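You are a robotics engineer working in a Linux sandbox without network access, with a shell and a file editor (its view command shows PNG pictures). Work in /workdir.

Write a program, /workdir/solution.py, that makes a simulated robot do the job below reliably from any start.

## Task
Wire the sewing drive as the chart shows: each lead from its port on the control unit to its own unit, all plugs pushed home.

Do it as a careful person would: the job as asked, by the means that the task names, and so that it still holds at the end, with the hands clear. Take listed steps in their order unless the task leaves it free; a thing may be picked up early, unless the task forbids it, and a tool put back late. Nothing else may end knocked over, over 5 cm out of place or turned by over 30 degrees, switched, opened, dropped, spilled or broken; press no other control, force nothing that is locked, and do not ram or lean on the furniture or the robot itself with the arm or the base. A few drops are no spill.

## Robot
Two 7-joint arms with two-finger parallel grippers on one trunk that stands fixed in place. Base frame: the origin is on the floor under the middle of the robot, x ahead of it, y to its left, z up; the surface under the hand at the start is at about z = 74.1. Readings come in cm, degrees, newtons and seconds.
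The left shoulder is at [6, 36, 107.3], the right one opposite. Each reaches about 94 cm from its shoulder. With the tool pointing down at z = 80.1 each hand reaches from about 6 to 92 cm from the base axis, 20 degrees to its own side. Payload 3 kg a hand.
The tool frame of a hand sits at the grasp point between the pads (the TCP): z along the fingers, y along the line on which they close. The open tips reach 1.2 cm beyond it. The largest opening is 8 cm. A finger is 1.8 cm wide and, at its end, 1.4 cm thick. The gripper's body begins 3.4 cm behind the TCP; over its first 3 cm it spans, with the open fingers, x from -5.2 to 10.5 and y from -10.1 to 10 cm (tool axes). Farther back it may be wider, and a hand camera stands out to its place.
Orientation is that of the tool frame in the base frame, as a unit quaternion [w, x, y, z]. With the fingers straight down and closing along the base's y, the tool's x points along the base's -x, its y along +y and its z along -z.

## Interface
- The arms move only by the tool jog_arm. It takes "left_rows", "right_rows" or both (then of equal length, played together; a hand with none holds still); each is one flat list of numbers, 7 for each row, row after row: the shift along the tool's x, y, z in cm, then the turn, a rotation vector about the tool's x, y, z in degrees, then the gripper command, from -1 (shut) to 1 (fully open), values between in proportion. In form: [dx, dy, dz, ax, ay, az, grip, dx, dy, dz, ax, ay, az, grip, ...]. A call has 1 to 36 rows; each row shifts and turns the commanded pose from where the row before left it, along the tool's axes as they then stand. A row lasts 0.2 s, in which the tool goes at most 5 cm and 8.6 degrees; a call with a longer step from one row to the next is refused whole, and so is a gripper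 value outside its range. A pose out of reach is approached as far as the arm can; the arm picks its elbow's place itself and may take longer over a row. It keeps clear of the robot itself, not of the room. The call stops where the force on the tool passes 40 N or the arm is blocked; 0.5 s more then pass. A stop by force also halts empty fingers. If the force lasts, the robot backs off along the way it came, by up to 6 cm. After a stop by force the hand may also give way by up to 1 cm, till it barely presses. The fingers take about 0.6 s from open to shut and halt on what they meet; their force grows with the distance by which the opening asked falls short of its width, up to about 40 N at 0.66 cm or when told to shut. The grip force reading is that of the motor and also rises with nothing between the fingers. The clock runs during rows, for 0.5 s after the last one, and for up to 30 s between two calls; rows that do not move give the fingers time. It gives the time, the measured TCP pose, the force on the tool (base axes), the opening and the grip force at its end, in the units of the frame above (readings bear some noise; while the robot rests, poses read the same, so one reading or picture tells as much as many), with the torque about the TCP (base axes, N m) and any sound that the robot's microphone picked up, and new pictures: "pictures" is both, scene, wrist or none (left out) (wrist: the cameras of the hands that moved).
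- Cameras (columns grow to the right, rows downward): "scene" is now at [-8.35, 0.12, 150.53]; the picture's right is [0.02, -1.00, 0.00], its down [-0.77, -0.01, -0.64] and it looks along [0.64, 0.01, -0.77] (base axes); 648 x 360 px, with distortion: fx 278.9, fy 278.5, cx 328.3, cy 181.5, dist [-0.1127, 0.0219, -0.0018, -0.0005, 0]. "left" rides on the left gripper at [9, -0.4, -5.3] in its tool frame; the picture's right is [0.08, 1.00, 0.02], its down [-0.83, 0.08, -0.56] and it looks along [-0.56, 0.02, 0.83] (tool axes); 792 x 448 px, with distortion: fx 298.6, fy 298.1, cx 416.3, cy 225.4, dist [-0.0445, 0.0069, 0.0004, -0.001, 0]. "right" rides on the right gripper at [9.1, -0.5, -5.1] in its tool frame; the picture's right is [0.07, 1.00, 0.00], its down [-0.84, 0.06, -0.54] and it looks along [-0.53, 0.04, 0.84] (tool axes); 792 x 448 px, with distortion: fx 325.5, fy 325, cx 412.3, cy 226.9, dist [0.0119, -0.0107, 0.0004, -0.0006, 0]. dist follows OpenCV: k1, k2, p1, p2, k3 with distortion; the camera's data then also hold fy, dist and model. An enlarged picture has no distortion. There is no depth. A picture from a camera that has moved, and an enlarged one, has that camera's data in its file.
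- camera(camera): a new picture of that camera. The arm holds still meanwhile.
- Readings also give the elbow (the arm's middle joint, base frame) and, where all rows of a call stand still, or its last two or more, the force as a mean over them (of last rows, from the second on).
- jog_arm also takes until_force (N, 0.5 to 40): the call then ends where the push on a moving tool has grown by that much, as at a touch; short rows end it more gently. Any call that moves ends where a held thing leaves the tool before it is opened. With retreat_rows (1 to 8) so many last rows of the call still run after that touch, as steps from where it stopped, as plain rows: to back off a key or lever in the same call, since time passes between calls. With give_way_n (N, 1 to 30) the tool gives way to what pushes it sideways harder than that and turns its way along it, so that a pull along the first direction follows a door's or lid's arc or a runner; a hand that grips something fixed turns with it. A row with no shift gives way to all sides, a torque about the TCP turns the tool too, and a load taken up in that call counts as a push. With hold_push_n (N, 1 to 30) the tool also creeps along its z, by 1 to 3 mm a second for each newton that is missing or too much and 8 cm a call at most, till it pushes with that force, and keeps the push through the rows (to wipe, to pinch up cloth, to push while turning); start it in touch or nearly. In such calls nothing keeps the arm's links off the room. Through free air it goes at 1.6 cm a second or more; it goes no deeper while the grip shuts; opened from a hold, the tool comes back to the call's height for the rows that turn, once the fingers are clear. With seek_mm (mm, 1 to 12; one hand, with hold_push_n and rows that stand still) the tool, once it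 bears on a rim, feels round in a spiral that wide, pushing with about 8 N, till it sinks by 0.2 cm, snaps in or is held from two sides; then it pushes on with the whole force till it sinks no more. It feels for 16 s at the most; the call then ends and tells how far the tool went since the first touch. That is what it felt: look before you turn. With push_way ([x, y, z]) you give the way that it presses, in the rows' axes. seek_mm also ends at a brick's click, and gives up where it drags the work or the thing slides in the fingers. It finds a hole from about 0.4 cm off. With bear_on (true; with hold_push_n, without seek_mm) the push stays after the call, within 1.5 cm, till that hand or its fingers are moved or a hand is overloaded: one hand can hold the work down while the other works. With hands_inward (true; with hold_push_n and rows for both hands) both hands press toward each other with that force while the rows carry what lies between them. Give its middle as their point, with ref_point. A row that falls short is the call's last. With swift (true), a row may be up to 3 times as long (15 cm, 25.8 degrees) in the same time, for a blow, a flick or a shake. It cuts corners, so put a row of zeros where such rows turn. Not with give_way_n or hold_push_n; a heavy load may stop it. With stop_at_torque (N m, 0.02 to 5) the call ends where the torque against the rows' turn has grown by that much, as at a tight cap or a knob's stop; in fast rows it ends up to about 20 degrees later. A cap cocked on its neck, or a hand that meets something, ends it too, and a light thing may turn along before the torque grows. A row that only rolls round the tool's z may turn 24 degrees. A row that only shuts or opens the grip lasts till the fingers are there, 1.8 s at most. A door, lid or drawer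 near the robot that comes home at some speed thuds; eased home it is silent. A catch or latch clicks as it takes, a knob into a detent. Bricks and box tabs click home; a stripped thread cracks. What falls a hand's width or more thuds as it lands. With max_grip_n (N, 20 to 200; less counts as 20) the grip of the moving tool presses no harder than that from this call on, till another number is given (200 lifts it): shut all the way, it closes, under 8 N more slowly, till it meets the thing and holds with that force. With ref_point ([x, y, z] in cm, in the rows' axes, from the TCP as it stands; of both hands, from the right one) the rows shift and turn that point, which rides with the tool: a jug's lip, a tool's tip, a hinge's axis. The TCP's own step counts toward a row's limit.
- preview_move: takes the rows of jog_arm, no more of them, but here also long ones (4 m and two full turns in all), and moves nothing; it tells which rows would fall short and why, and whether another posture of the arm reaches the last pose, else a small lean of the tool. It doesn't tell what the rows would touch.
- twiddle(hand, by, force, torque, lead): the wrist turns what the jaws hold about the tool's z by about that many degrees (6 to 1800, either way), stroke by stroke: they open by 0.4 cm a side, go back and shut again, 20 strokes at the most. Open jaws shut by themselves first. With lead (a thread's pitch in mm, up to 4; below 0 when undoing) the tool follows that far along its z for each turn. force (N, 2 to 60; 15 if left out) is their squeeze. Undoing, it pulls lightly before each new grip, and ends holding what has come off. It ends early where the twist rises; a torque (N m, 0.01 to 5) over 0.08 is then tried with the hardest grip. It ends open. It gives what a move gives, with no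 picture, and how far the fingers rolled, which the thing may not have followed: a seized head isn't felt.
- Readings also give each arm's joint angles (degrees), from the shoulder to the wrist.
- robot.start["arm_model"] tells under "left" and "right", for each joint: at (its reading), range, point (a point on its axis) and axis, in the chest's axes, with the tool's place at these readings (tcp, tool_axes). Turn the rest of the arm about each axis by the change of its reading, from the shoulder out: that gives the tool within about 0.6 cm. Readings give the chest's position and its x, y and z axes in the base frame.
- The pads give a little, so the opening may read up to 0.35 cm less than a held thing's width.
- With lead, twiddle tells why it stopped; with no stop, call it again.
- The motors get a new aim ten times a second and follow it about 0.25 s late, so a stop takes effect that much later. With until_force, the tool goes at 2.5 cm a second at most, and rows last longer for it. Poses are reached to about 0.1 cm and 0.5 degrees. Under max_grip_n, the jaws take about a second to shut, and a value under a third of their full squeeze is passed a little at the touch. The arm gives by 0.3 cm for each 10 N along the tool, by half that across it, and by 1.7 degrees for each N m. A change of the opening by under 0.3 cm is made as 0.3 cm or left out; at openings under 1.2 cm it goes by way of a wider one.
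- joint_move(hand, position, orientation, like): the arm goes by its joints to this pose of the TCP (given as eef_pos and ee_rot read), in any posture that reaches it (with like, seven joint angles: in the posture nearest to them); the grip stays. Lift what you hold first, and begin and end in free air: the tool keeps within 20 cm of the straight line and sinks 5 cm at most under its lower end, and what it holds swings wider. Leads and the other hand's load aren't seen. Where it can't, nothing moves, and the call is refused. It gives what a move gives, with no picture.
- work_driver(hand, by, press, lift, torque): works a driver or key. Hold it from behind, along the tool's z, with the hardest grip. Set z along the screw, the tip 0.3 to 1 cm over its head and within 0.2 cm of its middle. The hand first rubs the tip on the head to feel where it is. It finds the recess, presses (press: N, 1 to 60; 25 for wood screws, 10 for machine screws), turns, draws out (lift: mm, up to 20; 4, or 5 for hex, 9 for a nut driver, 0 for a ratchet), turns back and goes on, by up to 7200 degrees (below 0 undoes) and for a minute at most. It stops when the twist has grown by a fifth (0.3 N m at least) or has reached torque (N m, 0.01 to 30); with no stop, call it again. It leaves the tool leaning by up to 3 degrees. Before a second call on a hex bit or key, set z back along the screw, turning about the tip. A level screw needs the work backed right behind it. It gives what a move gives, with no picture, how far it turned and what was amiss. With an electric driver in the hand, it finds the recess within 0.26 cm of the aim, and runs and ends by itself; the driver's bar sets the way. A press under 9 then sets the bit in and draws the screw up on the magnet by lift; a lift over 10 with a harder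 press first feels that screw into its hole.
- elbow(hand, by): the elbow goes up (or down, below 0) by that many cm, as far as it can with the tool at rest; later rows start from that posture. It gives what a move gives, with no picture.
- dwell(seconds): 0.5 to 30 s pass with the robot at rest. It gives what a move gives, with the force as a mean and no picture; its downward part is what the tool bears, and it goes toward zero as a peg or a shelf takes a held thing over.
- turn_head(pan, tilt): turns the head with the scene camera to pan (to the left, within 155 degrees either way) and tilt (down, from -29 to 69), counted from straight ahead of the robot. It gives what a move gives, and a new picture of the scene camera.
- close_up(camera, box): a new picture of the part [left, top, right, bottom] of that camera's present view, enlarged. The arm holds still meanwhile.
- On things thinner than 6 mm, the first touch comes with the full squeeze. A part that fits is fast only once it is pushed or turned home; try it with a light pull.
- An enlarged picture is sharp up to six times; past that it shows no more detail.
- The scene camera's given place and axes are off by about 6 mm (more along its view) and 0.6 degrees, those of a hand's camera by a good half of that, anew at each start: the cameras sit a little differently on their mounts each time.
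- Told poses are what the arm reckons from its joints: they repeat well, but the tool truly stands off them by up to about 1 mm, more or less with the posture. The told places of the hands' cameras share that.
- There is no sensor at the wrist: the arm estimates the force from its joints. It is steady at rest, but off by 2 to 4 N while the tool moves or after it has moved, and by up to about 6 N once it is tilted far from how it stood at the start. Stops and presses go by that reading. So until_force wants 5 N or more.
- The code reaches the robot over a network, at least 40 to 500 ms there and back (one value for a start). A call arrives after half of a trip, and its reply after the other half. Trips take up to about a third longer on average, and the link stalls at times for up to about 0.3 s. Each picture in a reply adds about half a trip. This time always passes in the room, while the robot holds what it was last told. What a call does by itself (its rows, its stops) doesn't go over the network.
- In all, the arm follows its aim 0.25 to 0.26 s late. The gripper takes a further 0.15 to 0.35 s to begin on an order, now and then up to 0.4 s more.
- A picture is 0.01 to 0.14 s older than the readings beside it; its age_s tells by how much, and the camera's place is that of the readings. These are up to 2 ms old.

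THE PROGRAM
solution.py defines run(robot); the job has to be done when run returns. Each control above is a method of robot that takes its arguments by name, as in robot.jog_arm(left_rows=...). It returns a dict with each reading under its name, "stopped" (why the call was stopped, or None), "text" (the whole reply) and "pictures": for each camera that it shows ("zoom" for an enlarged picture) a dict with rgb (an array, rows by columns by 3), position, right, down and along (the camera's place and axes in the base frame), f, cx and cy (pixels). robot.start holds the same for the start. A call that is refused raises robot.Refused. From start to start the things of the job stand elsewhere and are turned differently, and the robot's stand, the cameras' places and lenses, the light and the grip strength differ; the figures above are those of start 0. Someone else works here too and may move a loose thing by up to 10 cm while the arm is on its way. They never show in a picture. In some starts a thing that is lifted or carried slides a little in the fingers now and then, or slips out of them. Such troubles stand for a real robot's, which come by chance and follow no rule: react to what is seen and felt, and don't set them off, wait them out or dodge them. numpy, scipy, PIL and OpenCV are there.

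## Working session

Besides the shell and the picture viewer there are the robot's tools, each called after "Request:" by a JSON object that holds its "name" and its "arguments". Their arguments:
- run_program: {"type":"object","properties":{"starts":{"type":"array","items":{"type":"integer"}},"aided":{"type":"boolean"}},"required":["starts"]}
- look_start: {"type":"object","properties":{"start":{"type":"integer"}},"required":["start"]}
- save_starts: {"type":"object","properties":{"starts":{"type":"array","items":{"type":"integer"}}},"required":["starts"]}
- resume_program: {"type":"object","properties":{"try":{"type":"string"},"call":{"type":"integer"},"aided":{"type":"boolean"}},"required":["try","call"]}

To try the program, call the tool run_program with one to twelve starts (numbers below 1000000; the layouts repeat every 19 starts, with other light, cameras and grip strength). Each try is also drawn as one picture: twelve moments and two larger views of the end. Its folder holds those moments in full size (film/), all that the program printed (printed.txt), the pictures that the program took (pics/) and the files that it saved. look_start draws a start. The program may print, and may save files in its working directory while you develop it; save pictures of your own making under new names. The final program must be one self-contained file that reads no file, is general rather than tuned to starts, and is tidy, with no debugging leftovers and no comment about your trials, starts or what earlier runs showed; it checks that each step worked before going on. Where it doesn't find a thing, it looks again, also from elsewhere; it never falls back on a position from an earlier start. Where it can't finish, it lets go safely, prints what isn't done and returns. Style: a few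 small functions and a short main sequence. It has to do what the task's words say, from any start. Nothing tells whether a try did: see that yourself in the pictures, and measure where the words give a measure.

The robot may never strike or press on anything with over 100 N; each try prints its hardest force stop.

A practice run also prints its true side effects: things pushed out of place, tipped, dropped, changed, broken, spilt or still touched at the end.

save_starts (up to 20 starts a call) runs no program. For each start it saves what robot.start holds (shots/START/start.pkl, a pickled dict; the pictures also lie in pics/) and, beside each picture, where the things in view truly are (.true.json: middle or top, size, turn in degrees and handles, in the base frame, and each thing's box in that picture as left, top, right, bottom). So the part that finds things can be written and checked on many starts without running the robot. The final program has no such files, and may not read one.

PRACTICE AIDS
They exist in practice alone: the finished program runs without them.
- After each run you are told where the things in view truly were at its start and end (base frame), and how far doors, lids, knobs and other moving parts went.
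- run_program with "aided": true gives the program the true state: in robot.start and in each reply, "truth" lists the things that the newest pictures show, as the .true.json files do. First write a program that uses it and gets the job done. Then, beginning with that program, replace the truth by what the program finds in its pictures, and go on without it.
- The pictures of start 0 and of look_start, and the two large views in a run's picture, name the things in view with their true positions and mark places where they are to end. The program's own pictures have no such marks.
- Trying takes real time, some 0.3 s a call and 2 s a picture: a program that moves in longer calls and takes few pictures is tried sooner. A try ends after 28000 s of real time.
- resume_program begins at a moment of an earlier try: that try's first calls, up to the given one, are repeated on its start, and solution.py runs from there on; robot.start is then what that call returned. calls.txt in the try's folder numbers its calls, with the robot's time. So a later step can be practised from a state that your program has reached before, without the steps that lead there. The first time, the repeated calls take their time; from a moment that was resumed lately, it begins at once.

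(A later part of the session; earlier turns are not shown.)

```bash
cd /workdir && cat src/c_bench.py src/d_socket.py src/f_chart.py; cat sh2.py film.py ed.py
```

```text
# The drive. Its frame lies on the table under the control unit's middle port, x away from the robot.

# Blocks as x, y, depth, width, height: control unit, needle sensor, motor, foot lifter, pedal unit, key panel, lamp.
BLOCKS = [(-0.8, 0, 7, 20, 4.9), (9.3, 0, 4.8, 9, 5.9), (17, 0, 10, 11, 9.5), (8.3, 28.5, 7.6, 4.6, 4.5),
          (8.3, 17.5, 7.6, 6.4, 4), (8.3, -18.5, 8, 8.8, 3), (8.3, -30, 8, 4.8, 3.5)]
# What stands out from them: the lifter's cylinder, the pedal's lever, the lamp's neck, the motor's handwheel.
FITTINGS = [(12, 28.5, 6, 3.2, 7.6), (14, 17.5, 9, 2.2, 5), (12, -30, 4, 3, 19), (17, -7, 7, 3, 9)]
UNIT_SOCKETS = (6.4, 28.5, 4.5), (6.4, 17.5, 3.95), (9.6, 0, 5.95), (6.4, -18.5, 3.0), (6.4, -30, 3.5)
PITCH = 3.8
TABLE_HEIGHT = 74.1


def find_drive(view):
    """The drive's rough frame: where its grey blocks fit best on the warm-coloured table."""
    ahead, aside = np.arange(-45, 55, 0.5), np.arange(-70, 70, 0.5)
    table = grid(ahead, aside, [0]).reshape(len(ahead), len(aside), 3)
    pattern = np.ones((84, 168), np.float32)
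    for x, y, depth, width, height in BLOCKS:
        corners = grid([x - depth / 2, x + depth / 2], [y - width / 2, y + width / 2], [0, height])
        as_seen = corners[:, :2] + (corners[:, :2] + [70, 0]) * corners[:, 2:] / 72
        cv2.fillConvexPoly(pattern, cv2.convexHull(np.int32(np.rint(2 * as_seen[:, ::-1] + [84, 28]))), 0)
    fits = []
    for yaw in range(-24, 25, 2):
        frame = at(62, 0, TABLE_HEIGHT) @ turn(z=yaw)
        red, _, blue = np.moveaxis(view.colours(apply(frame, table)), -1, 0)
        warmth = np.nan_to_num((red - blue) / (red + blue + 20)).clip(0.03, 0.15)
        _, score, _, (column, row) = cv2.minMaxLoc(cv2.matchTemplate(warmth, pattern, cv2.TM_CCOEFF_NORMED))
        fits.append((score, frame @ at(*table[row + 28, column + 84])))
    score, frame = max(fits, key=lambda fit: fit[0])
    if score < 0.4:
        raise Setback('the drive is not in view')
    return frame


def mouth(is_round, scale, aside=0.0):
    """The outline of a socket's mouth."""
    return prism(scale * ((ring(0.31, 16) if is_round else oblong(0.9, 1.25)) + (0, aside)), -0.001, 0, 0.12)


def hollows(view, place):
    """The view with only that left dark which a lighter rim the size of a socket encloses."""
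    extent = np.ptp(view.pixels(apply(place, [(0.5, 0, 0), (-0.5, 0, 0), (0, 0.9, 0), (0, -0.9, 0)])), axis=0)
    view = copy.copy(view)
    view.rgb = view.rgb / cv2.morphologyEx(view.rgb, cv2.MORPH_CLOSE, np.ones(np.int32(extent[::-1].clip(3, 400)) | 1))
    return view


def find_socket(views, shape, guess, reach, twist=0):
    """The pose of a socket within reach of a guess."""
    views = [hollows(view, guess) for view in views]
    seeds = guess @ nudges(grid(*(np.linspace(-r, r, min(int(8 * r) | 1, 19)) for r in reach), [0], [0], [0]))
    socket, score = search(lambda poses, gap: darker_inside(views, shape, poses, gap),
                           seeds, (0.15, 0.15, 0.15, 0, 0, twist), (0.15, 0.025))
    note(f'socket {score:.2f}', (inverse(guess) @ socket)[:3, 3].round(2), round(heading((inverse(guess) @ socket)[:, 0]), 1))
    if score < 0.15:
        raise Setback('a socket is not to be seen')
    return socket


class Drive:
    """Where the drive stands and how large its parts are, measured on the control unit's row of ports."""

    def __init__(self, hand, rough):
        views = []
        for aside in (7, -5):
            hand.move(rough @ at(-2, aside * hand.side, 20) @ DOWN)
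            views.append(hand.look(rough @ at(z=5), (9, 23, 2)))
        middle_three = np.vstack([mouth(False, 1.03, aside)[::3] for aside in (-PITCH, 0, PITCH)])
        middle = find_socket(views, middle_three, rough @ at(z=5), (4, 3.5, 2), 3)
        left, right = (find_socket(views, mouth(True, 1.03), middle @ at(y=aside), (0.6, 1.2, 0.6))[:3, 3]
                       for aside in (7.8, -7.8))
        self.scale = norm(left - right) / (4 * PITCH)
        self.frame = at(*(left + right) / 2) @ turn(z=heading(left - right) - 90) @ at(z=-4.95 * self.scale)
        self.middle = -(self.frame @ at(-12))[1, 3] / self.frame[1, 1]
        self.table = apply(self.frame, grid(range(-240, 100), range(-520, 520), [3]) / 10).reshape(340, 1040, 3)
        self.cords = np.zeros((0, 3))

    def socket(self, slot, end):
        x, y, height = UNIT_SOCKETS[slot] if end == 'unit' else (0, (2 - slot) * PITCH * self.scale, 4.95)
        return self.frame @ at(x, y, height * self.scale)

    def local(self, pose):
        return (inverse(self.frame) @ pose)[:3, 3]

    def over(self, x, y, z, yaw=0, lean=0):
        """A tool pose over the table."""
        return self.frame @ at(x, y, z) @ turn(z=yaw) @ turn(y=-lean) @ DOWN

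    def facing(self, hand, x, y, z, lean=0):
        """A pose in which a hand's cord points toward the other hand, and the tool leans away from it."""
        if hand.cord_ahead:
            return self.over(x, y, z, -70 * hand.side, lean)
        return self.over(x, y, z, 55 * hand.side - heading(self.frame[:, 0]), -lean)

    def rest(self, hand):
        return self.over(-12, self.middle + 36 * hand.side, 26)

    def obstacles(self):
        """Its parts as boxes: pose and size."""
        return [(self.frame @ at(x, y), self.scale * np.array([depth, width, 2 * height]))
                for x, y, depth, width, height in BLOCKS + FITTINGS]


def upright_bars(rgb, colour):
    """The three places where a picture looks most like a narrow upright bar of a colour: column, row and strength."""
    narrow = 255 * rgb / cv2.morphologyEx(rgb, cv2.MORPH_CLOSE, np.ones((1, 15)))
    upright = cv2.GaussianBlur(cv2.blur(likeness(narrow, colour), (5, 45)), (0, 0), 1.5)
    rows, columns = np.nonzero((upright == cv2.dilate(upright, np.ones((31, 15)))) & (upright > 0.15))
    return sorted(zip(columns, rows, upright[rows, columns]), key=lambda bar: -bar[2])[:3]


def read_chart(rig, drive):
    """The leads' colours from the left port to the right one, as the chart's five evenly spaced bars show them."""
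    board = apply(drive.frame @ at(30, 26, 13) @ turn(y=-75), grid(range(56, -56, -1), range(150, -150, -1), [0]) / 4)
    view = View(rig.close_up('scene', View(rig.robot.start['pictures']['scene']).pixels(board)))
    rgb, coloured = np.nan_to_num(view.colours(board.reshape(112, 300, 3)), nan=1), [*filter(COLOURS.get, COLOURS)]

    def on_chart(bar):
        paper, band = (cv2.getRectSubPix(rgb, (9, 9), (bar[0], bar[1] + down)) for down in (0, 40))
        return np.median(paper) / np.median(band)
    for bars in map(np.array, itertools.product(*(upright_bars(rgb, colour) for colour in coloured))):
        order = np.argsort(bars[:, 0])
        steps = np.diff(bars[order], axis=0)
        pitch = np.median(steps, axis=0)
        gaps = np.rint(steps[:, :1] / max(pitch[0], 1))
        if 22 < pitch[0] < 42 and gaps.min() > 0 and gaps.sum() < 5 and (np.abs(steps - gaps * pitch)[:, :2] < (4, 12)).all():
            last = on_chart(bars[order[3]] + pitch) > on_chart(bars[order[0]] - pitch)
            colours = [coloured[i] for i in order]
            colours.insert(1 + gaps.argmax() if gaps.max() > 1 else 4 * last, 'white')
            return colours
    raise Setback('the chart cannot be read')
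from off import *
ims=[]; cols=int(sys.argv[1]); w=min(1500//cols,792)
for a in sys.argv[2:]:
    r,s,idx=a.split(':'); L=load(r,s)
    for k in idx.split(','):
        for i in ([int(k)] if k.lstrip('-').isdigit() else [i for i,e in enumerate(L) if k in (e['tag'],f"{e['tag']}.{e['colour']}")]):
            e=L[i]; ims.append(label(cv2.resize(bgr(e),(w,w*448//792),interpolation=cv2.INTER_AREA),f"{s}: {i} {e['tag']} {e.get('time')}"))
montage(ims,cols,'v/a.png')
import cv2,glob,sys
from montage import montage
ims=[]
for a in sys.argv[2:]:
    r,s,i=a.split(':'); f=sorted(glob.glob(f'runs/{int(r):03d}_start{s}/film/*.png'))
    for k in i.split(','):
        im=cv2.imread(f[int(k)]); cv2.putText(im,s+' '+f[int(k)].split('/')[-1],(3,14),0,.45,(255,0,255),1); ims.append(im)
c=int(sys.argv[1]); w=min(640,1500//c)
montage([cv2.resize(i,(w,w*400//640),interpolation=cv2.INTER_AREA) for i in ims],c,'v/b.png')
def sub(f, a, b):
    s = open(f).read(); assert s.count(a) == 1, (f, a, s.count(a)); open(f, 'w').write(s.replace(a, b))
```

Request:
{"name": "run_program", "arguments": {"starts": [0,3,4,5,8,9,13,17], "aided": true}}

```text
start 0: the program ran to its end; ended at 1500 s after 803 calls; force stops 0; side effects: drive blue lead b is still touched; picture: runs/026_start0/film.png
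truly, at the start (base frame, cm): red lead middle [61.5, -37.4, 74.4]; red plug middle [59.1, -26.1, 74.8], turned 21.0 degrees; red plug middle [67.7, -26.3, 74.8], turned -31.0 degrees; green lead middle [52.0, 8.7, 74.4]; green plug middle [52.1, -1.3, 74.8], turned 2.0 degrees; green plug middle [55.4, -2.3, 74.8], turned 7.0 degrees; yellow lead middle [51.7, 30.4, 74.5]; yellow plug middle [48.1, 19.1, 74.8], turned 2.0 degrees; yellow plug middle [52.3, 18.1, 74.8], turned -8.0 degrees; blue lead middle [58.7, 27.2, 74.6]; blue plug middle [59.5, 17.5, 74.8], turned -14.0 degrees; blue plug middle [60.2, 14.5, 74.8], turned -14.0 degrees; white lead middle [45.7, -33.0, 74.4]; white plug middle [45.7, -22.3, 74.8], turned -24.0 degrees; white plug middle [48.8, -20.7, 74.8], turned -6.0 degrees; wiring chart middle [92.4, 19.0, 87.2], turned -78.0 degrees
truly, at the end (base frame, cm): red lead middle [73.3, 15.3, 83.2]; red plug middle [70.6, 27.5, 79.9], turned 78.0 degrees; green lead middle [70.4, 6.2, 81.5]; green plug middle [63.7, 2.9, 80.2], turned -90.0 degrees; green plug middle [70.4, 16.4, 79.2], turned -92.0 degrees; yellow lead middle [71.4, 2.3, 80.5]; yellow plug middle [73.3, -1.1, 81.2], turned -90.0 degrees; yellow plug middle [63.6, -0.9, 80.2], turned -91.0 degrees; blue lead middle [74.2, -12.0, 81.1]; blue plug middle [69.7, -19.5, 78.2], turned 88.0 degrees; blue plug middle [63.3, -4.9, 82.1], turned -92.0 degrees; white lead middle [71.9, -18.5, 80.9]; white plug middle [69.6, -31.0, 78.9], turned 81.0 degrees; white plug middle [63.5, -8.5, 80.4], turned 94.0 degrees; wiring chart middle [92.4, 19.0, 87.2], turned -78.0 degrees
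Setback: the grip on the blue plug failed.
Setback: the grip on the blue plug failed.
Setback: the hanging blue plug is not to be seen.
Setback: the hanging blue plug is not to be seen.
Setback: the hanging blue plug is not to be seen.
Setback: the hanging plug faces the wrong way.
Setback: the blue plug does not go in.
time up

start 3: the program ran to its end; ended at 1350 s after 610 calls; force stops 0; side effects: none; picture: runs/026_start3/film.png
truly, at the start (base frame, cm): red lead middle [50.6, -38.4, 74.1]; red plug middle [54.3, -26.9, 74.5], turned -30.0 degrees; red plug middle [58.5, -29.3, 74.5], turned -29.0 degrees; green lead middle [49.0, 1.3, 74.1]; green plug middle [47.6, -8.8, 74.5], turned 22.0 degrees; green plug middle [54.5, -11.7, 74.5], turned 19.0 degrees; yellow lead middle [50.7, 18.0, 74.1]; yellow plug middle [47.4, 6.1, 74.5], turned 1.0 degrees; yellow plug middle [52.4, 6.2, 74.5], turned -4.0 degrees; blue lead middle [59.2, 17.7, 74.1]; blue plug middle [57.1, 3.8, 74.5], turned -1.0 degrees; blue plug middle [67.3, 9.4, 74.5], turned 3.0 degrees; white lead middle [41.3, -45.0, 74.1]; white plug middle [43.0, -33.0, 74.5], turned -46.0 degrees; white plug middle [50.8, -36.7, 74.5], turned -27.0 degrees; wiring chart middle [97.5, 14.9, 87.0], turned -98.0 degrees
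truly, at the end (base frame, cm): red lead middle [72.8, 3.1, 83.7]; red plug middle [62.6, -5.0, 80.2], turned 77.0 degrees; red plug middle [70.6, 15.3, 79.7], turned 94.0 degrees; green lead middle [69.8, -4.5, 80.8]; green plug middle [62.2, -8.8, 80.0], turned -94.0 degrees; green plug middle [69.7, 4.3, 79.0], turned -94.0 degrees; yellow lead middle [70.4, -9.7, 80.9]; yellow plug middle [71.5, -13.3, 81.0], turned -94.0 degrees; yellow plug middle [61.8, -12.5, 80.0], turned -95.0 degrees; blue lead middle [71.2, -22.2, 83.3]; blue plug middle [61.5, -16.4, 80.0], turned -95.0 degrees; blue plug middle [66.7, -31.5, 78.0], turned -95.0 degrees; white lead middle [69.6, -30.6, 84.3]; white plug middle [65.8, -43.0, 78.7], turned 70.0 degrees; white plug middle [61.2, -20.1, 80.1], turned 99.0 degrees
Setback: the hanging white plug is not to be seen.

start 4: the program ran to its end; ended at 581 s after 328 calls; force stops 0; side effects: drive green lead a is still touched; picture: runs/026_start4/film.png
truly, at the start (base frame, cm): red lead middle [51.7, -33.3, 73.4]; red plug middle [53.2, -21.3, 73.8], turned -19.0 degrees; red plug middle [57.8, -22.9, 73.8], turned -19.0 degrees; green lead middle [49.2, -0.1, 73.4]; green plug middle [40.2, -7.1, 73.8], turned -42.0 degrees; green plug middle [41.9, -10.8, 73.8], turned -41.0 degrees; yellow lead middle [47.9, 28.5, 73.5]; yellow plug middle [52.5, 17.8, 73.8], turned 37.0 degrees; yellow plug middle [46.2, 16.8, 73.8], turned -10.0 degrees; blue lead middle [59.3, 26.7, 73.4]; blue plug middle [56.2, 13.3, 73.8], turned -13.0 degrees; blue plug middle [63.2, 16.5, 73.8], turned -3.0 degrees; white lead middle [50.0, -40.7, 73.5]; white plug middle [41.8, -32.6, 73.8], turned 40.0 degrees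; white plug middle [46.1, -28.8, 73.8], turned 43.0 degrees
truly, at the end (base frame, cm): red lead middle [51.5, -33.2, 73.4]; red plug middle [53.0, -21.3, 73.8], turned -25.0 degrees; red plug middle [57.8, -22.9, 73.8], turned -19.0 degrees; green lead middle [49.1, -0.6, 73.4]; green plug middle [40.2, -8.1, 73.8], turned -47.0 degrees; green plug middle [40.9, -9.9, 73.8], turned -48.0 degrees; yellow lead middle [68.3, -0.8, 81.1]; yellow plug middle [60.1, -4.2, 79.5], turned -96.0 degrees; yellow plug middle [69.6, -5.3, 80.5], turned 83.0 degrees; blue lead middle [59.3, 26.7, 73.4]; blue plug middle [56.2, 13.3, 73.8], turned -13.0 degrees; blue plug middle [63.2, 16.5, 73.8], turned -3.0 degrees; white lead middle [50.0, -40.7, 73.5]; white plug middle [41.8, -32.6, 73.8], turned 40.0 degrees; white plug middle [46.1, -28.9, 73.8], turned 42.0 degrees
Setback: the right hand did not get there.
Setback: the right hand did not get there.
Setback: the right hand did not get there.
Setback: the left hand did not get there.
Setback: stopped in row 2 (left hand): the held thing left the tool; the commanded pose is now the measured one.
Setback: the yellow plug has slid in the fingers.
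Setback: the fingers met something on their way down.
time up

start 5: the program ran to its end; ended at 1448 s after 812 calls; force stops 0; side effects: drive white lead a is still touched; drive white lead is still touched; picture: runs/026_start5/film.png
truly, at the start (base frame, cm): red lead middle [46.8, -25.5, 74.5]; red plug middle [47.2, -11.8, 74.9], turned -9.0 degrees; red plug middle [54.7, -17.3, 74.9], turned -14.0 degrees; green lead middle [39.0, 13.1, 74.5]; green plug middle [35.6, 3.6, 74.9], turned -28.0 degrees; green plug middle [39.9, 1.3, 74.9], turned -29.0 degrees; yellow lead middle [34.6, 37.2, 74.5]; yellow plug middle [31.1, 25.8, 74.9], turned -10.0 degrees; yellow plug middle [36.2, 24.8, 74.9], turned 12.0 degrees; blue lead middle [44.4, 35.0, 74.5]; blue plug middle [44.6, 21.9, 74.9], turned 2.0 degrees; blue plug middle [47.8, 24.4, 74.9], turned -1.0 degrees; white lead middle [37.3, -23.9, 74.5]; white plug middle [33.7, -13.4, 74.9], turned 1.0 degrees; white plug middle [37.7, -11.1, 74.9], turned 5.0 degrees; wiring chart middle [78.1, 40.5, 88.4], turned -96.0 degrees
truly, at the end (base frame, cm): red plug middle [55.1, 35.3, 80.4], turned 101.0 degrees; green lead middle [60.1, 16.9, 83.5]; green plug middle [50.4, 10.6, 80.7], turned -87.0 degrees; yellow lead middle [52.2, 4.7, 83.1]; yellow plug middle [50.6, 6.6, 80.7], turned -87.0 degrees; blue lead middle [61.2, -1.9, 84.1]; blue plug middle [50.8, 2.4, 80.7], turned -87.0 degrees; blue plug middle [57.9, -11.6, 78.6], turned -86.0 degrees; white lead middle [51.4, -10.9, 87.0]; white plug middle [58.3, -23.2, 79.4], turned 24.0 degrees; thread cone middle [92.2, -44.3, 80.2], turned -119.0 degrees; tailor chalk middle [97.5, -38.4, 74.6], turned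 -35.0 degrees
Setback: the left hand did not get there.
Setback: the left hand did not get there.
Setback: the left hand did not get there.
Setback: the green plug does not go in.
Setback: the fingers met something on their way down.
Setback: the right hand did not get there.
time up

start 8: the program ran to its end; ended at 668 s after 365 calls; force stops 0; side effects: none; picture: runs/026_start8/film.png
truly, at the start (base frame, cm): red lead middle [58.1, -28.8, 73.4]; red plug middle [58.3, -20.5, 73.9], turned -1.0 degrees; red plug middle [54.7, -15.4, 73.8], turned 33.0 degrees; green lead middle [53.7, 12.6, 73.4]; green plug middle [44.8, 3.9, 73.8], turned -45.0 degrees; green plug middle [48.7, 2.5, 73.8], turned -39.0 degrees; yellow lead middle [47.2, 37.4, 73.4]; yellow plug middle [43.0, 25.4, 73.8], turned -7.0 degrees; yellow plug middle [47.9, 25.9, 73.8], turned -18.0 degrees; blue lead middle [61.4, 35.8, 73.4]; blue plug middle [55.5, 27.3, 73.8], turned -10.0 degrees; blue plug middle [60.4, 22.0, 73.8], turned -3.0 degrees; white lead middle [51.1, -32.0, 73.4]; white plug middle [42.5, -22.5, 73.8], turned 24.0 degrees; white plug middle [52.4, -19.3, 73.8], turned 17.0 degrees; wiring chart middle [87.5, 28.6, 86.5], turned -99.0 degrees
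truly, at the end (base frame, cm): red lead middle [57.9, -28.5, 73.4]; red plug middle [57.6, -19.8, 73.8], turned 1.0 degrees; red plug middle [52.1, -16.6, 73.8], turned 51.0 degrees; green lead middle [64.5, 9.0, 82.4]; green plug middle [60.0, 4.7, 79.4], turned -89.0 degrees; green plug middle [66.3, 18.4, 78.4], turned -90.0 degrees; yellow lead middle [69.6, -4.2, 82.5]; yellow plug middle [69.7, 0.9, 80.4], turned -89.0 degrees; yellow plug middle [60.2, 0.8, 79.4], turned -90.0 degrees; blue lead middle [70.3, -8.1, 84.0]; blue plug middle [60.2, -3.1, 79.4], turned -89.0 degrees; blue plug middle [66.8, -17.6, 77.4], turned -89.0 degrees; white lead middle [51.1, -32.1, 73.4]; white plug middle [42.5, -22.5, 73.8], turned 24.0 degrees; white plug middle [52.2, -19.5, 73.8], turned 18.0 degrees; wiring chart middle [87.5, 28.6, 86.5], turned -99.0 degrees
Setback: the grip on the red plug failed.
Setback: it found no way there; nothing moved.
time up

start 9: the program ran to its end; ended at 1307 s after 695 calls; force stops 0; side effects: drive white lead b is still touched; picture: runs/026_start9/film.png
truly, at the start (base frame, cm): red lead middle [57.9, -44.2, 74.4]; red plug middle [64.6, -32.4, 74.7], turned -46.0 degrees; red plug middle [68.2, -40.3, 74.7], turned -59.0 degrees; green lead middle [58.1, -9.9, 74.4]; green plug middle [53.2, -20.5, 74.7], turned -21.0 degrees; green plug middle [57.7, -22.2, 74.7], turned -21.0 degrees; yellow lead middle [60.6, 17.0, 74.5]; yellow plug middle [54.8, 4.9, 74.7], turned -18.0 degrees; yellow plug middle [59.2, 7.3, 74.8], turned -39.0 degrees; blue lead middle [65.3, 10.5, 74.4]; blue plug middle [62.0, -1.1, 74.7], turned -5.0 degrees; blue plug middle [66.8, -1.5, 74.7], turned -5.0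 degrees; white lead middle [47.9, -49.5, 74.5]; white plug middle [53.3, -39.9, 74.7], turned -10.0 degrees; white plug middle [50.8, -38.1, 74.7], turned -20.0 degrees
truly, at the end (base frame, cm): red lead middle [80.0, -2.9, 83.9]; red plug middle [69.5, -11.3, 80.1], turned 72.0 degrees; red plug middle [78.4, 9.1, 79.7], turned 107.0 degrees; green lead middle [76.4, -10.0, 80.8]; green plug middle [69.1, -14.9, 79.9], turned -96.0 degrees; green plug middle [77.2, -1.8, 79.0], turned -96.0 degrees; yellow lead middle [78.3, -13.9, 83.2]; yellow plug middle [68.7, -18.5, 80.0], turned -96.0 degrees; yellow plug middle [78.5, -19.7, 80.9], turned -96.0 degrees; blue lead middle [69.7, -28.2, 81.7]; blue plug middle [73.2, -37.6, 78.1], turned -94.0 degrees; blue plug middle [68.3, -22.2, 80.1], turned -97.0 degrees; white lead middle [73.7, -35.0, 83.4]; white plug middle [72.1, -49.0, 78.7], turned 96.0 degrees
Setback: the white plug does not go in.
Setback: the white plug does not go in.
time up

start 13: the program ran to its end; ended at 387 s after 236 calls; force stops 0; side effects: drive green lead b is still touched; picture: runs/026_start13/film.png
truly, at the start (base frame, cm): red lead middle [48.2, -31.2, 74.8]; red plug middle [52.2, -25.0, 75.2], turned -55.0 degrees; red plug middle [52.4, -17.7, 75.2], turned -15.0 degrees; green lead middle [40.9, -2.0, 74.8]; green plug middle [38.8, -13.7, 75.2], turned -1.0 degrees; green plug middle [43.1, -14.2, 75.2], turned 2.0 degrees; yellow lead middle [48.9, 34.8, 74.9]; yellow plug middle [40.6, 24.8, 75.2], turned -10.0 degrees; yellow plug middle [54.6, 22.0, 75.2], turned 4.0 degrees; blue lead middle [48.9, 26.8, 74.8]; blue plug middle [43.8, 15.8, 75.2], turned -14.0 degrees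; blue plug middle [48.4, 14.7, 75.2], turned -14.0 degrees; white lead middle [46.4, -32.7, 74.9]; white plug middle [38.1, -25.9, 75.1], turned 19.0 degrees; white plug middle [45.4, -18.7, 75.2], turned 7.0 degrees
truly, at the end (base frame, cm): red lead middle [48.3, -31.1, 74.8]; red plug middle [52.3, -24.7, 75.2], turned -56.0 degrees; red plug middle [52.3, -17.8, 75.2], turned -15.0 degrees; green lead middle [60.9, 3.2, 90.0]; green plug middle [64.7, 16.1, 79.6], turned -93.0 degrees; green plug middle [49.0, -7.8, 91.4], turned -30.0 degrees; yellow lead middle [65.6, 1.7, 81.6]; yellow plug middle [67.1, -1.5, 81.6], turned -92.0 degrees; yellow plug middle [57.5, -1.0, 80.6], turned -93.0 degrees; blue lead middle [48.9, 26.8, 74.8]; blue plug middle [43.8, 15.8, 75.2], turned -14.0 degrees; blue plug middle [48.4, 14.7, 75.2], turned -14.0 degrees; white lead middle [46.5, -32.7, 74.9]; white plug middle [38.0, -25.7, 75.2], turned 23.0 degrees; white plug middle [45.5, -18.7, 75.2], turned 9.0 degrees
Setback: the right hand did not get there.
Setback: the right hand did not get there.
Setback: the right hand did not get there.
Setback: it found no way there; nothing moved.
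time up

start 17: the program ran to its end; ended at 1182 s after 687 calls; force stops 0; side effects: none; picture: runs/026_start17/film.png
truly, at the start (base frame, cm): red lead middle [49.7, -29.1, 74.8]; red plug middle [43.3, -19.9, 75.3], turned 22.0 degrees; red plug middle [48.5, -16.2, 75.3], turned -4.0 degrees; green lead middle [41.3, -1.0, 74.8]; green plug middle [36.5, -12.6, 75.3], turned -23.0 degrees; green plug middle [40.7, -12.8, 75.3], turned 0.0 degrees; yellow lead middle [35.2, 31.5, 74.8]; yellow plug middle [33.9, 16.7, 75.3], turned 7.0 degrees; yellow plug middle [42.4, 23.7, 75.3], turned 4.0 degrees; blue lead middle [42.1, 33.2, 75.1]; blue plug middle [44.2, 21.1, 75.3], turned -10.0 degrees; blue plug middle [51.8, 25.2, 75.3], turned 41.0 degrees; white lead middle [30.8, -31.5, 74.1]; white plug middle [34.6, -21.8, 75.2], turned -53.0 degrees; white plug middle [38.5, -21.1, 75.2], turned -33.0 degrees; wiring chart middle [82.0, 36.0, 86.8], turned -84.0 degrees
truly, at the end (base frame, cm): red lead middle [61.8, 18.1, 83.9]; red plug middle [52.5, 9.3, 81.4], turned 113.0 degrees; red plug middle [58.8, 29.5, 80.8], turned 95.0 degrees; green lead middle [58.6, 11.0, 81.6]; green plug middle [52.3, 5.3, 81.2], turned -91.0 degrees; green plug middle [58.6, 18.5, 80.1], turned -91.0 degrees; yellow lead middle [61.8, -4.1, 85.2]; yellow plug middle [61.5, 1.0, 82.2], turned -91.0 degrees; yellow plug middle [52.2, 1.1, 81.2], turned -91.0 degrees; blue lead middle [59.2, -8.9, 81.1]; blue plug middle [58.0, -17.5, 79.0], turned -91.0 degrees; blue plug middle [52.1, -3.1, 81.2], turned -91.0 degrees; white lead middle [61.1, -16.6, 84.9]; white plug middle [57.6, -29.0, 79.8], turned 98.0 degrees; white plug middle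 [52.1, -7.2, 81.4], turned 98.0 degrees; wiring chart middle [82.0, 36.0, 86.8], turned -84.0 degrees
Setback: stopped in row 7 (right hand): the held thing left the tool; the commanded pose is now the measured one.
Setback: the fingers met something on their way down.
```

```bash
cd /workdir; for s in 0 3 4 5 8 9 13 17; do echo "== $s"; grep -E "LEAD|SETBACK|home|real" runs/026_start$s/notes.txt | cut -c1-260; done
```

```text
== 0
  16.3 LEAD yellow
 227.7 LEAD blue
 259.8 SETBACK the grip on the blue plug failed [] 
 274.8 LEAD blue
 307.0 SETBACK the grip on the blue plug failed [] 
 321.7 LEAD blue
 382.8 SETBACK the hanging blue plug is not to be seen ['take_hanging_plug:776', 'present_plug:760'] 
 411.8 SETBACK the hanging blue plug is not to be seen ['take_hanging_plug:776', 'present_plug:760'] 
 441.4 SETBACK the hanging blue plug is not to be seen ['take_hanging_plug:776', 'present_plug:760'] 
 474.8 LEAD green
 680.6 LEAD red
 857.3 LEAD white
1027.4 LEAD blue
1152.4 SETBACK the hanging plug faces the wrong way ['take_hanging_plug:776'] 
1500.2 SETBACK the blue plug does not go in [] 
1500.2 real 2738 cpu 151
== 3
  24.1 LEAD yellow
 294.7 LEAD green
 560.1 LEAD blue
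 789.6 LEAD white
 922.7 SETBACK the hanging white plug is not to be seen ['take_hanging_plug:776', 'present_plug:760'] 
1062.2 LEAD red
1291.2 home yellow 0.54 [ 0.   -0.11  0.13] #226 true [-0.11 -0.03 -0.06] tilt 0/1 yaw 1
1298.4 home yellow 0.52 [0.   0.03 0.18] #227 true [ 0.02 -0.01 -0.18] tilt 0/1 yaw -0
1305.0 home green 0.5 [-0.   -0.09 -0.09] #228 true [ 0.11 -0.11 -0.25] tilt 0/0 yaw 1
1311.1 home green 0.47 [ 0.   -0.11  0.02] #229 true [-0.08 -0.17 -0.07] tilt 0/0 yaw 1
1316.0 home blue 0.46 [ 0.   -0.04  0.11] #230 true [-0.13 -0.09 -0.1 ] tilt 0/1 yaw 0
1320.6 home blue 0.51 [-0.   -0.    0.09] #231 true [ 0.06 -0.1  -0.19] tilt 0/0 yaw 0
1325.8 home red 0.56 [ 0.   -0.14 -0.16] #232 true [ 0.03 -0.08  0.01] tilt 0/2 yaw 9
1331.5 home red 0.61 [-0.   -0.07  0.15] #233 true [ 0.04 -0.15  0.12] tilt 0/3 yaw -8
1336.7 home white 0.2 [ 0.   -0.06  1.61] #234 true [ 0.04 -0.11 -0.01] tilt 0/0 yaw -15
1339.3 home white 0.28 [-0.   -0.1   0.02] #235 true [ 0.04 -0.11 -0.01] tilt 0/0 yaw -15
1344.3 home white 0.57 [-0.    0.02  0.2 ] #236 true [ 0.16  0.01 -0.17] tilt 0/1 yaw 14
1349.7 real 1946 cpu 94
== 4
  18.3 LEAD yellow
 147.7 SETBACK the right hand did not get there ['plug_in:855', 'approach:825'] ['left hand out of reach, approached as far as the arm can: row 3 (row 3: joint 5, 6 at its end (1 is at the shoulder); short by 1.4 cm and 1.0 degrees)', "left joints allow a turn
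 150.4 SETBACK the right hand did not get there ['plug_in:855', 'approach:825'] ['left hand out of reach, approached as far as the arm can: row 2 (row 2: joint 5, 6 at its end (1 is at the shoulder); short by 1.6 cm and 1.0 degrees)', "left joints allow a turn
 153.0 SETBACK the right hand did not get there ['plug_in:855', 'approach:825'] ['left hand out of reach, approached as far as the arm can: row 1 (row 1: joint 5, 6 at its end (1 is at the shoulder); short by 1.1 cm and 1.0 degrees)', "left joints allow a turn
 155.4 SETBACK the left hand did not get there [] ['left hand out of reach, approached as far as the arm can: row 1 (row 1: joint 5, 6 at its end (1 is at the shoulder); short by 0.5 cm and 2.0 degrees)', "left joints allow a turn about the tool's z of: [310.0
 197.4 LEAD yellow
 274.4 SETBACK stopped in row 2 (left hand): the held thing left the tool; the commanded pose is now the measured one ['set_down:802'] 
 424.2 SETBACK the yellow plug has slid in the fingers [] 
 561.7 LEAD green
 580.3 SETBACK the fingers met something on their way down [] 
 580.3 real 1052 cpu 60
== 5
  17.7 LEAD yellow
 228.0 LEAD green
 420.1 SETBACK the left hand did not get there ['plug_in:855', 'approach:830', 'move:256'] ['left hand out of reach, approached as far as the arm can: row 1 (row 1: joint 3, 7 at its end (1 is at the shoulder); short by 1.2 cm and 1.0 degrees)', "left joints a
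 426.3 SETBACK the left hand did not get there ['plug_in:855', 'approach:830', 'move:256'] ['left hand out of reach, approached as far as the arm can: row 1 (row 1: joint 3, 7 at its end (1 is at the shoulder); short by 1.2 cm and 1.0 degrees)', "left joints a
 434.6 SETBACK the left hand did not get there ['plug_in:855', 'approach:830', 'move:256'] ['left hand out of reach, approached as far as the arm can: row 1 (row 1: joint 3, 7 at its end (1 is at the shoulder); short by 1.2 cm and 1.0 degrees)', "left joints a
 475.0 LEAD green
 786.3 SETBACK the green plug does not go in [] 
 911.5 LEAD blue
 930.8 SETBACK the fingers met something on their way down [] 
 945.5 LEAD blue
1136.3 LEAD red
1307.5 LEAD white
1447.8 SETBACK the right hand did not get there ['plug_in:863', 'move:256'] ['right hand out of reach, approached as far as the arm can: row 2 (row 2: joint 3, 6 at its end (1 is at the shoulder); short by 1.2 cm and 1.0 degrees)', "right joints allow a turn a
1447.8 real 2554 cpu 128
== 8
  20.1 LEAD yellow
 219.6 LEAD red
 245.7 SETBACK the grip on the red plug failed [] 
 261.6 LEAD green
 489.0 LEAD blue
 667.5 SETBACK it found no way there; nothing moved [] 
 667.5 real 1114 cpu 77
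== 9
  18.4 LEAD yellow
 210.5 LEAD green
 418.6 LEAD blue
 636.3 LEAD red
 810.8 LEAD white
1091.3 SETBACK the white plug does not go in [] 
1306.5 SETBACK the white plug does not go in [] 
1306.5 real 2400 cpu 107
== 13
  16.6 LEAD yellow
 221.8 LEAD green
 369.8 SETBACK the right hand did not get there ['plug_in:855', 'approach:825'] ['right hand out of reach, approached as far as the arm can: row 1 (row 1: joint 6, 7 at its end (1 is at the shoulder); short by 0.7 cm and 4.0 degrees)', "left joints allow a tur
 376.0 SETBACK the right hand did not get there ['plug_in:855', 'approach:825'] ['right hand out of reach, approached as far as the arm can: row 1 (row 1: joint 6, 7 at its end (1 is at the shoulder); short by 0.7 cm and 4.0 degrees)', "left joints allow a tur
 381.7 SETBACK the right hand did not get there ['plug_in:855', 'approach:825'] ['right hand out of reach, approached as far as the arm can: row 1 (row 1: joint 6, 7 at its end (1 is at the shoulder); short by 1.5 cm and 8.0 degrees)', "left joints allow a tur
 386.9 SETBACK it found no way there; nothing moved ['travel:286', 'unwind:276'] 
 386.9 real 704 cpu 46
== 17
  18.0 LEAD blue
 292.1 LEAD yellow
 468.5 LEAD green
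 619.6 SETBACK stopped in row 7 (right hand): the held thing left the tool; the commanded pose is now the measured one ['plug_in:855', 'approach:825'] 
 754.2 LEAD red
 772.1 SETBACK the fingers met something on their way down [] 
 786.2 LEAD red
 958.4 LEAD white
1136.0 home yellow 0.54 [0.   0.05 0.02] #259 true [-0.02 -0.04 -0.13] tilt 0/0 yaw -0
1141.1 home yellow 0.57 [ 0.    0.14 -0.18] #260 true [-0.15  0.04 -0.13] tilt 0/1 yaw -1
1145.4 home green 0.5 [0.   0.08 0.03] #261 true [-0.11 -0.02 -0.06] tilt 0/0 yaw -0
1150.9 home green 0.45 [ 0.    0.18 -0.16] #262 true [-0.22  0.09 -0.06] tilt 0/1 yaw -1
1155.6 home blue 0.46 [-0.    0.09  0.03] #263 true [-0.1  -0.   -0.27] tilt 0/1 yaw -0
1160.5 home blue 0.52 [ 0.   -0.01  0.07] #264 true [-0.1  -0.11 -0.06] tilt 0/0 yaw -0
1164.8 home red 0.62 [ 0.    0.05 -0.03] #265 true [-0.01 -0.03  0.05] tilt 0/0 yaw 6
1169.5 home red 0.59 [ 0.    0.08 -0.08] #266 true [-0.16 -0.07  0.22] tilt 0/4 yaw 24
1172.8 home white 0.2 [ 0.    0.18 -0.07] #267 true [-0.26  0.09  0.19] tilt 0/1 yaw 9
1176.3 home white 0.6 [-0.   -0.02  0.14] #268 true [-0.09 -0.06  0.19] tilt 0/1 yaw 9
1181.8 real 1919 cpu 112
```

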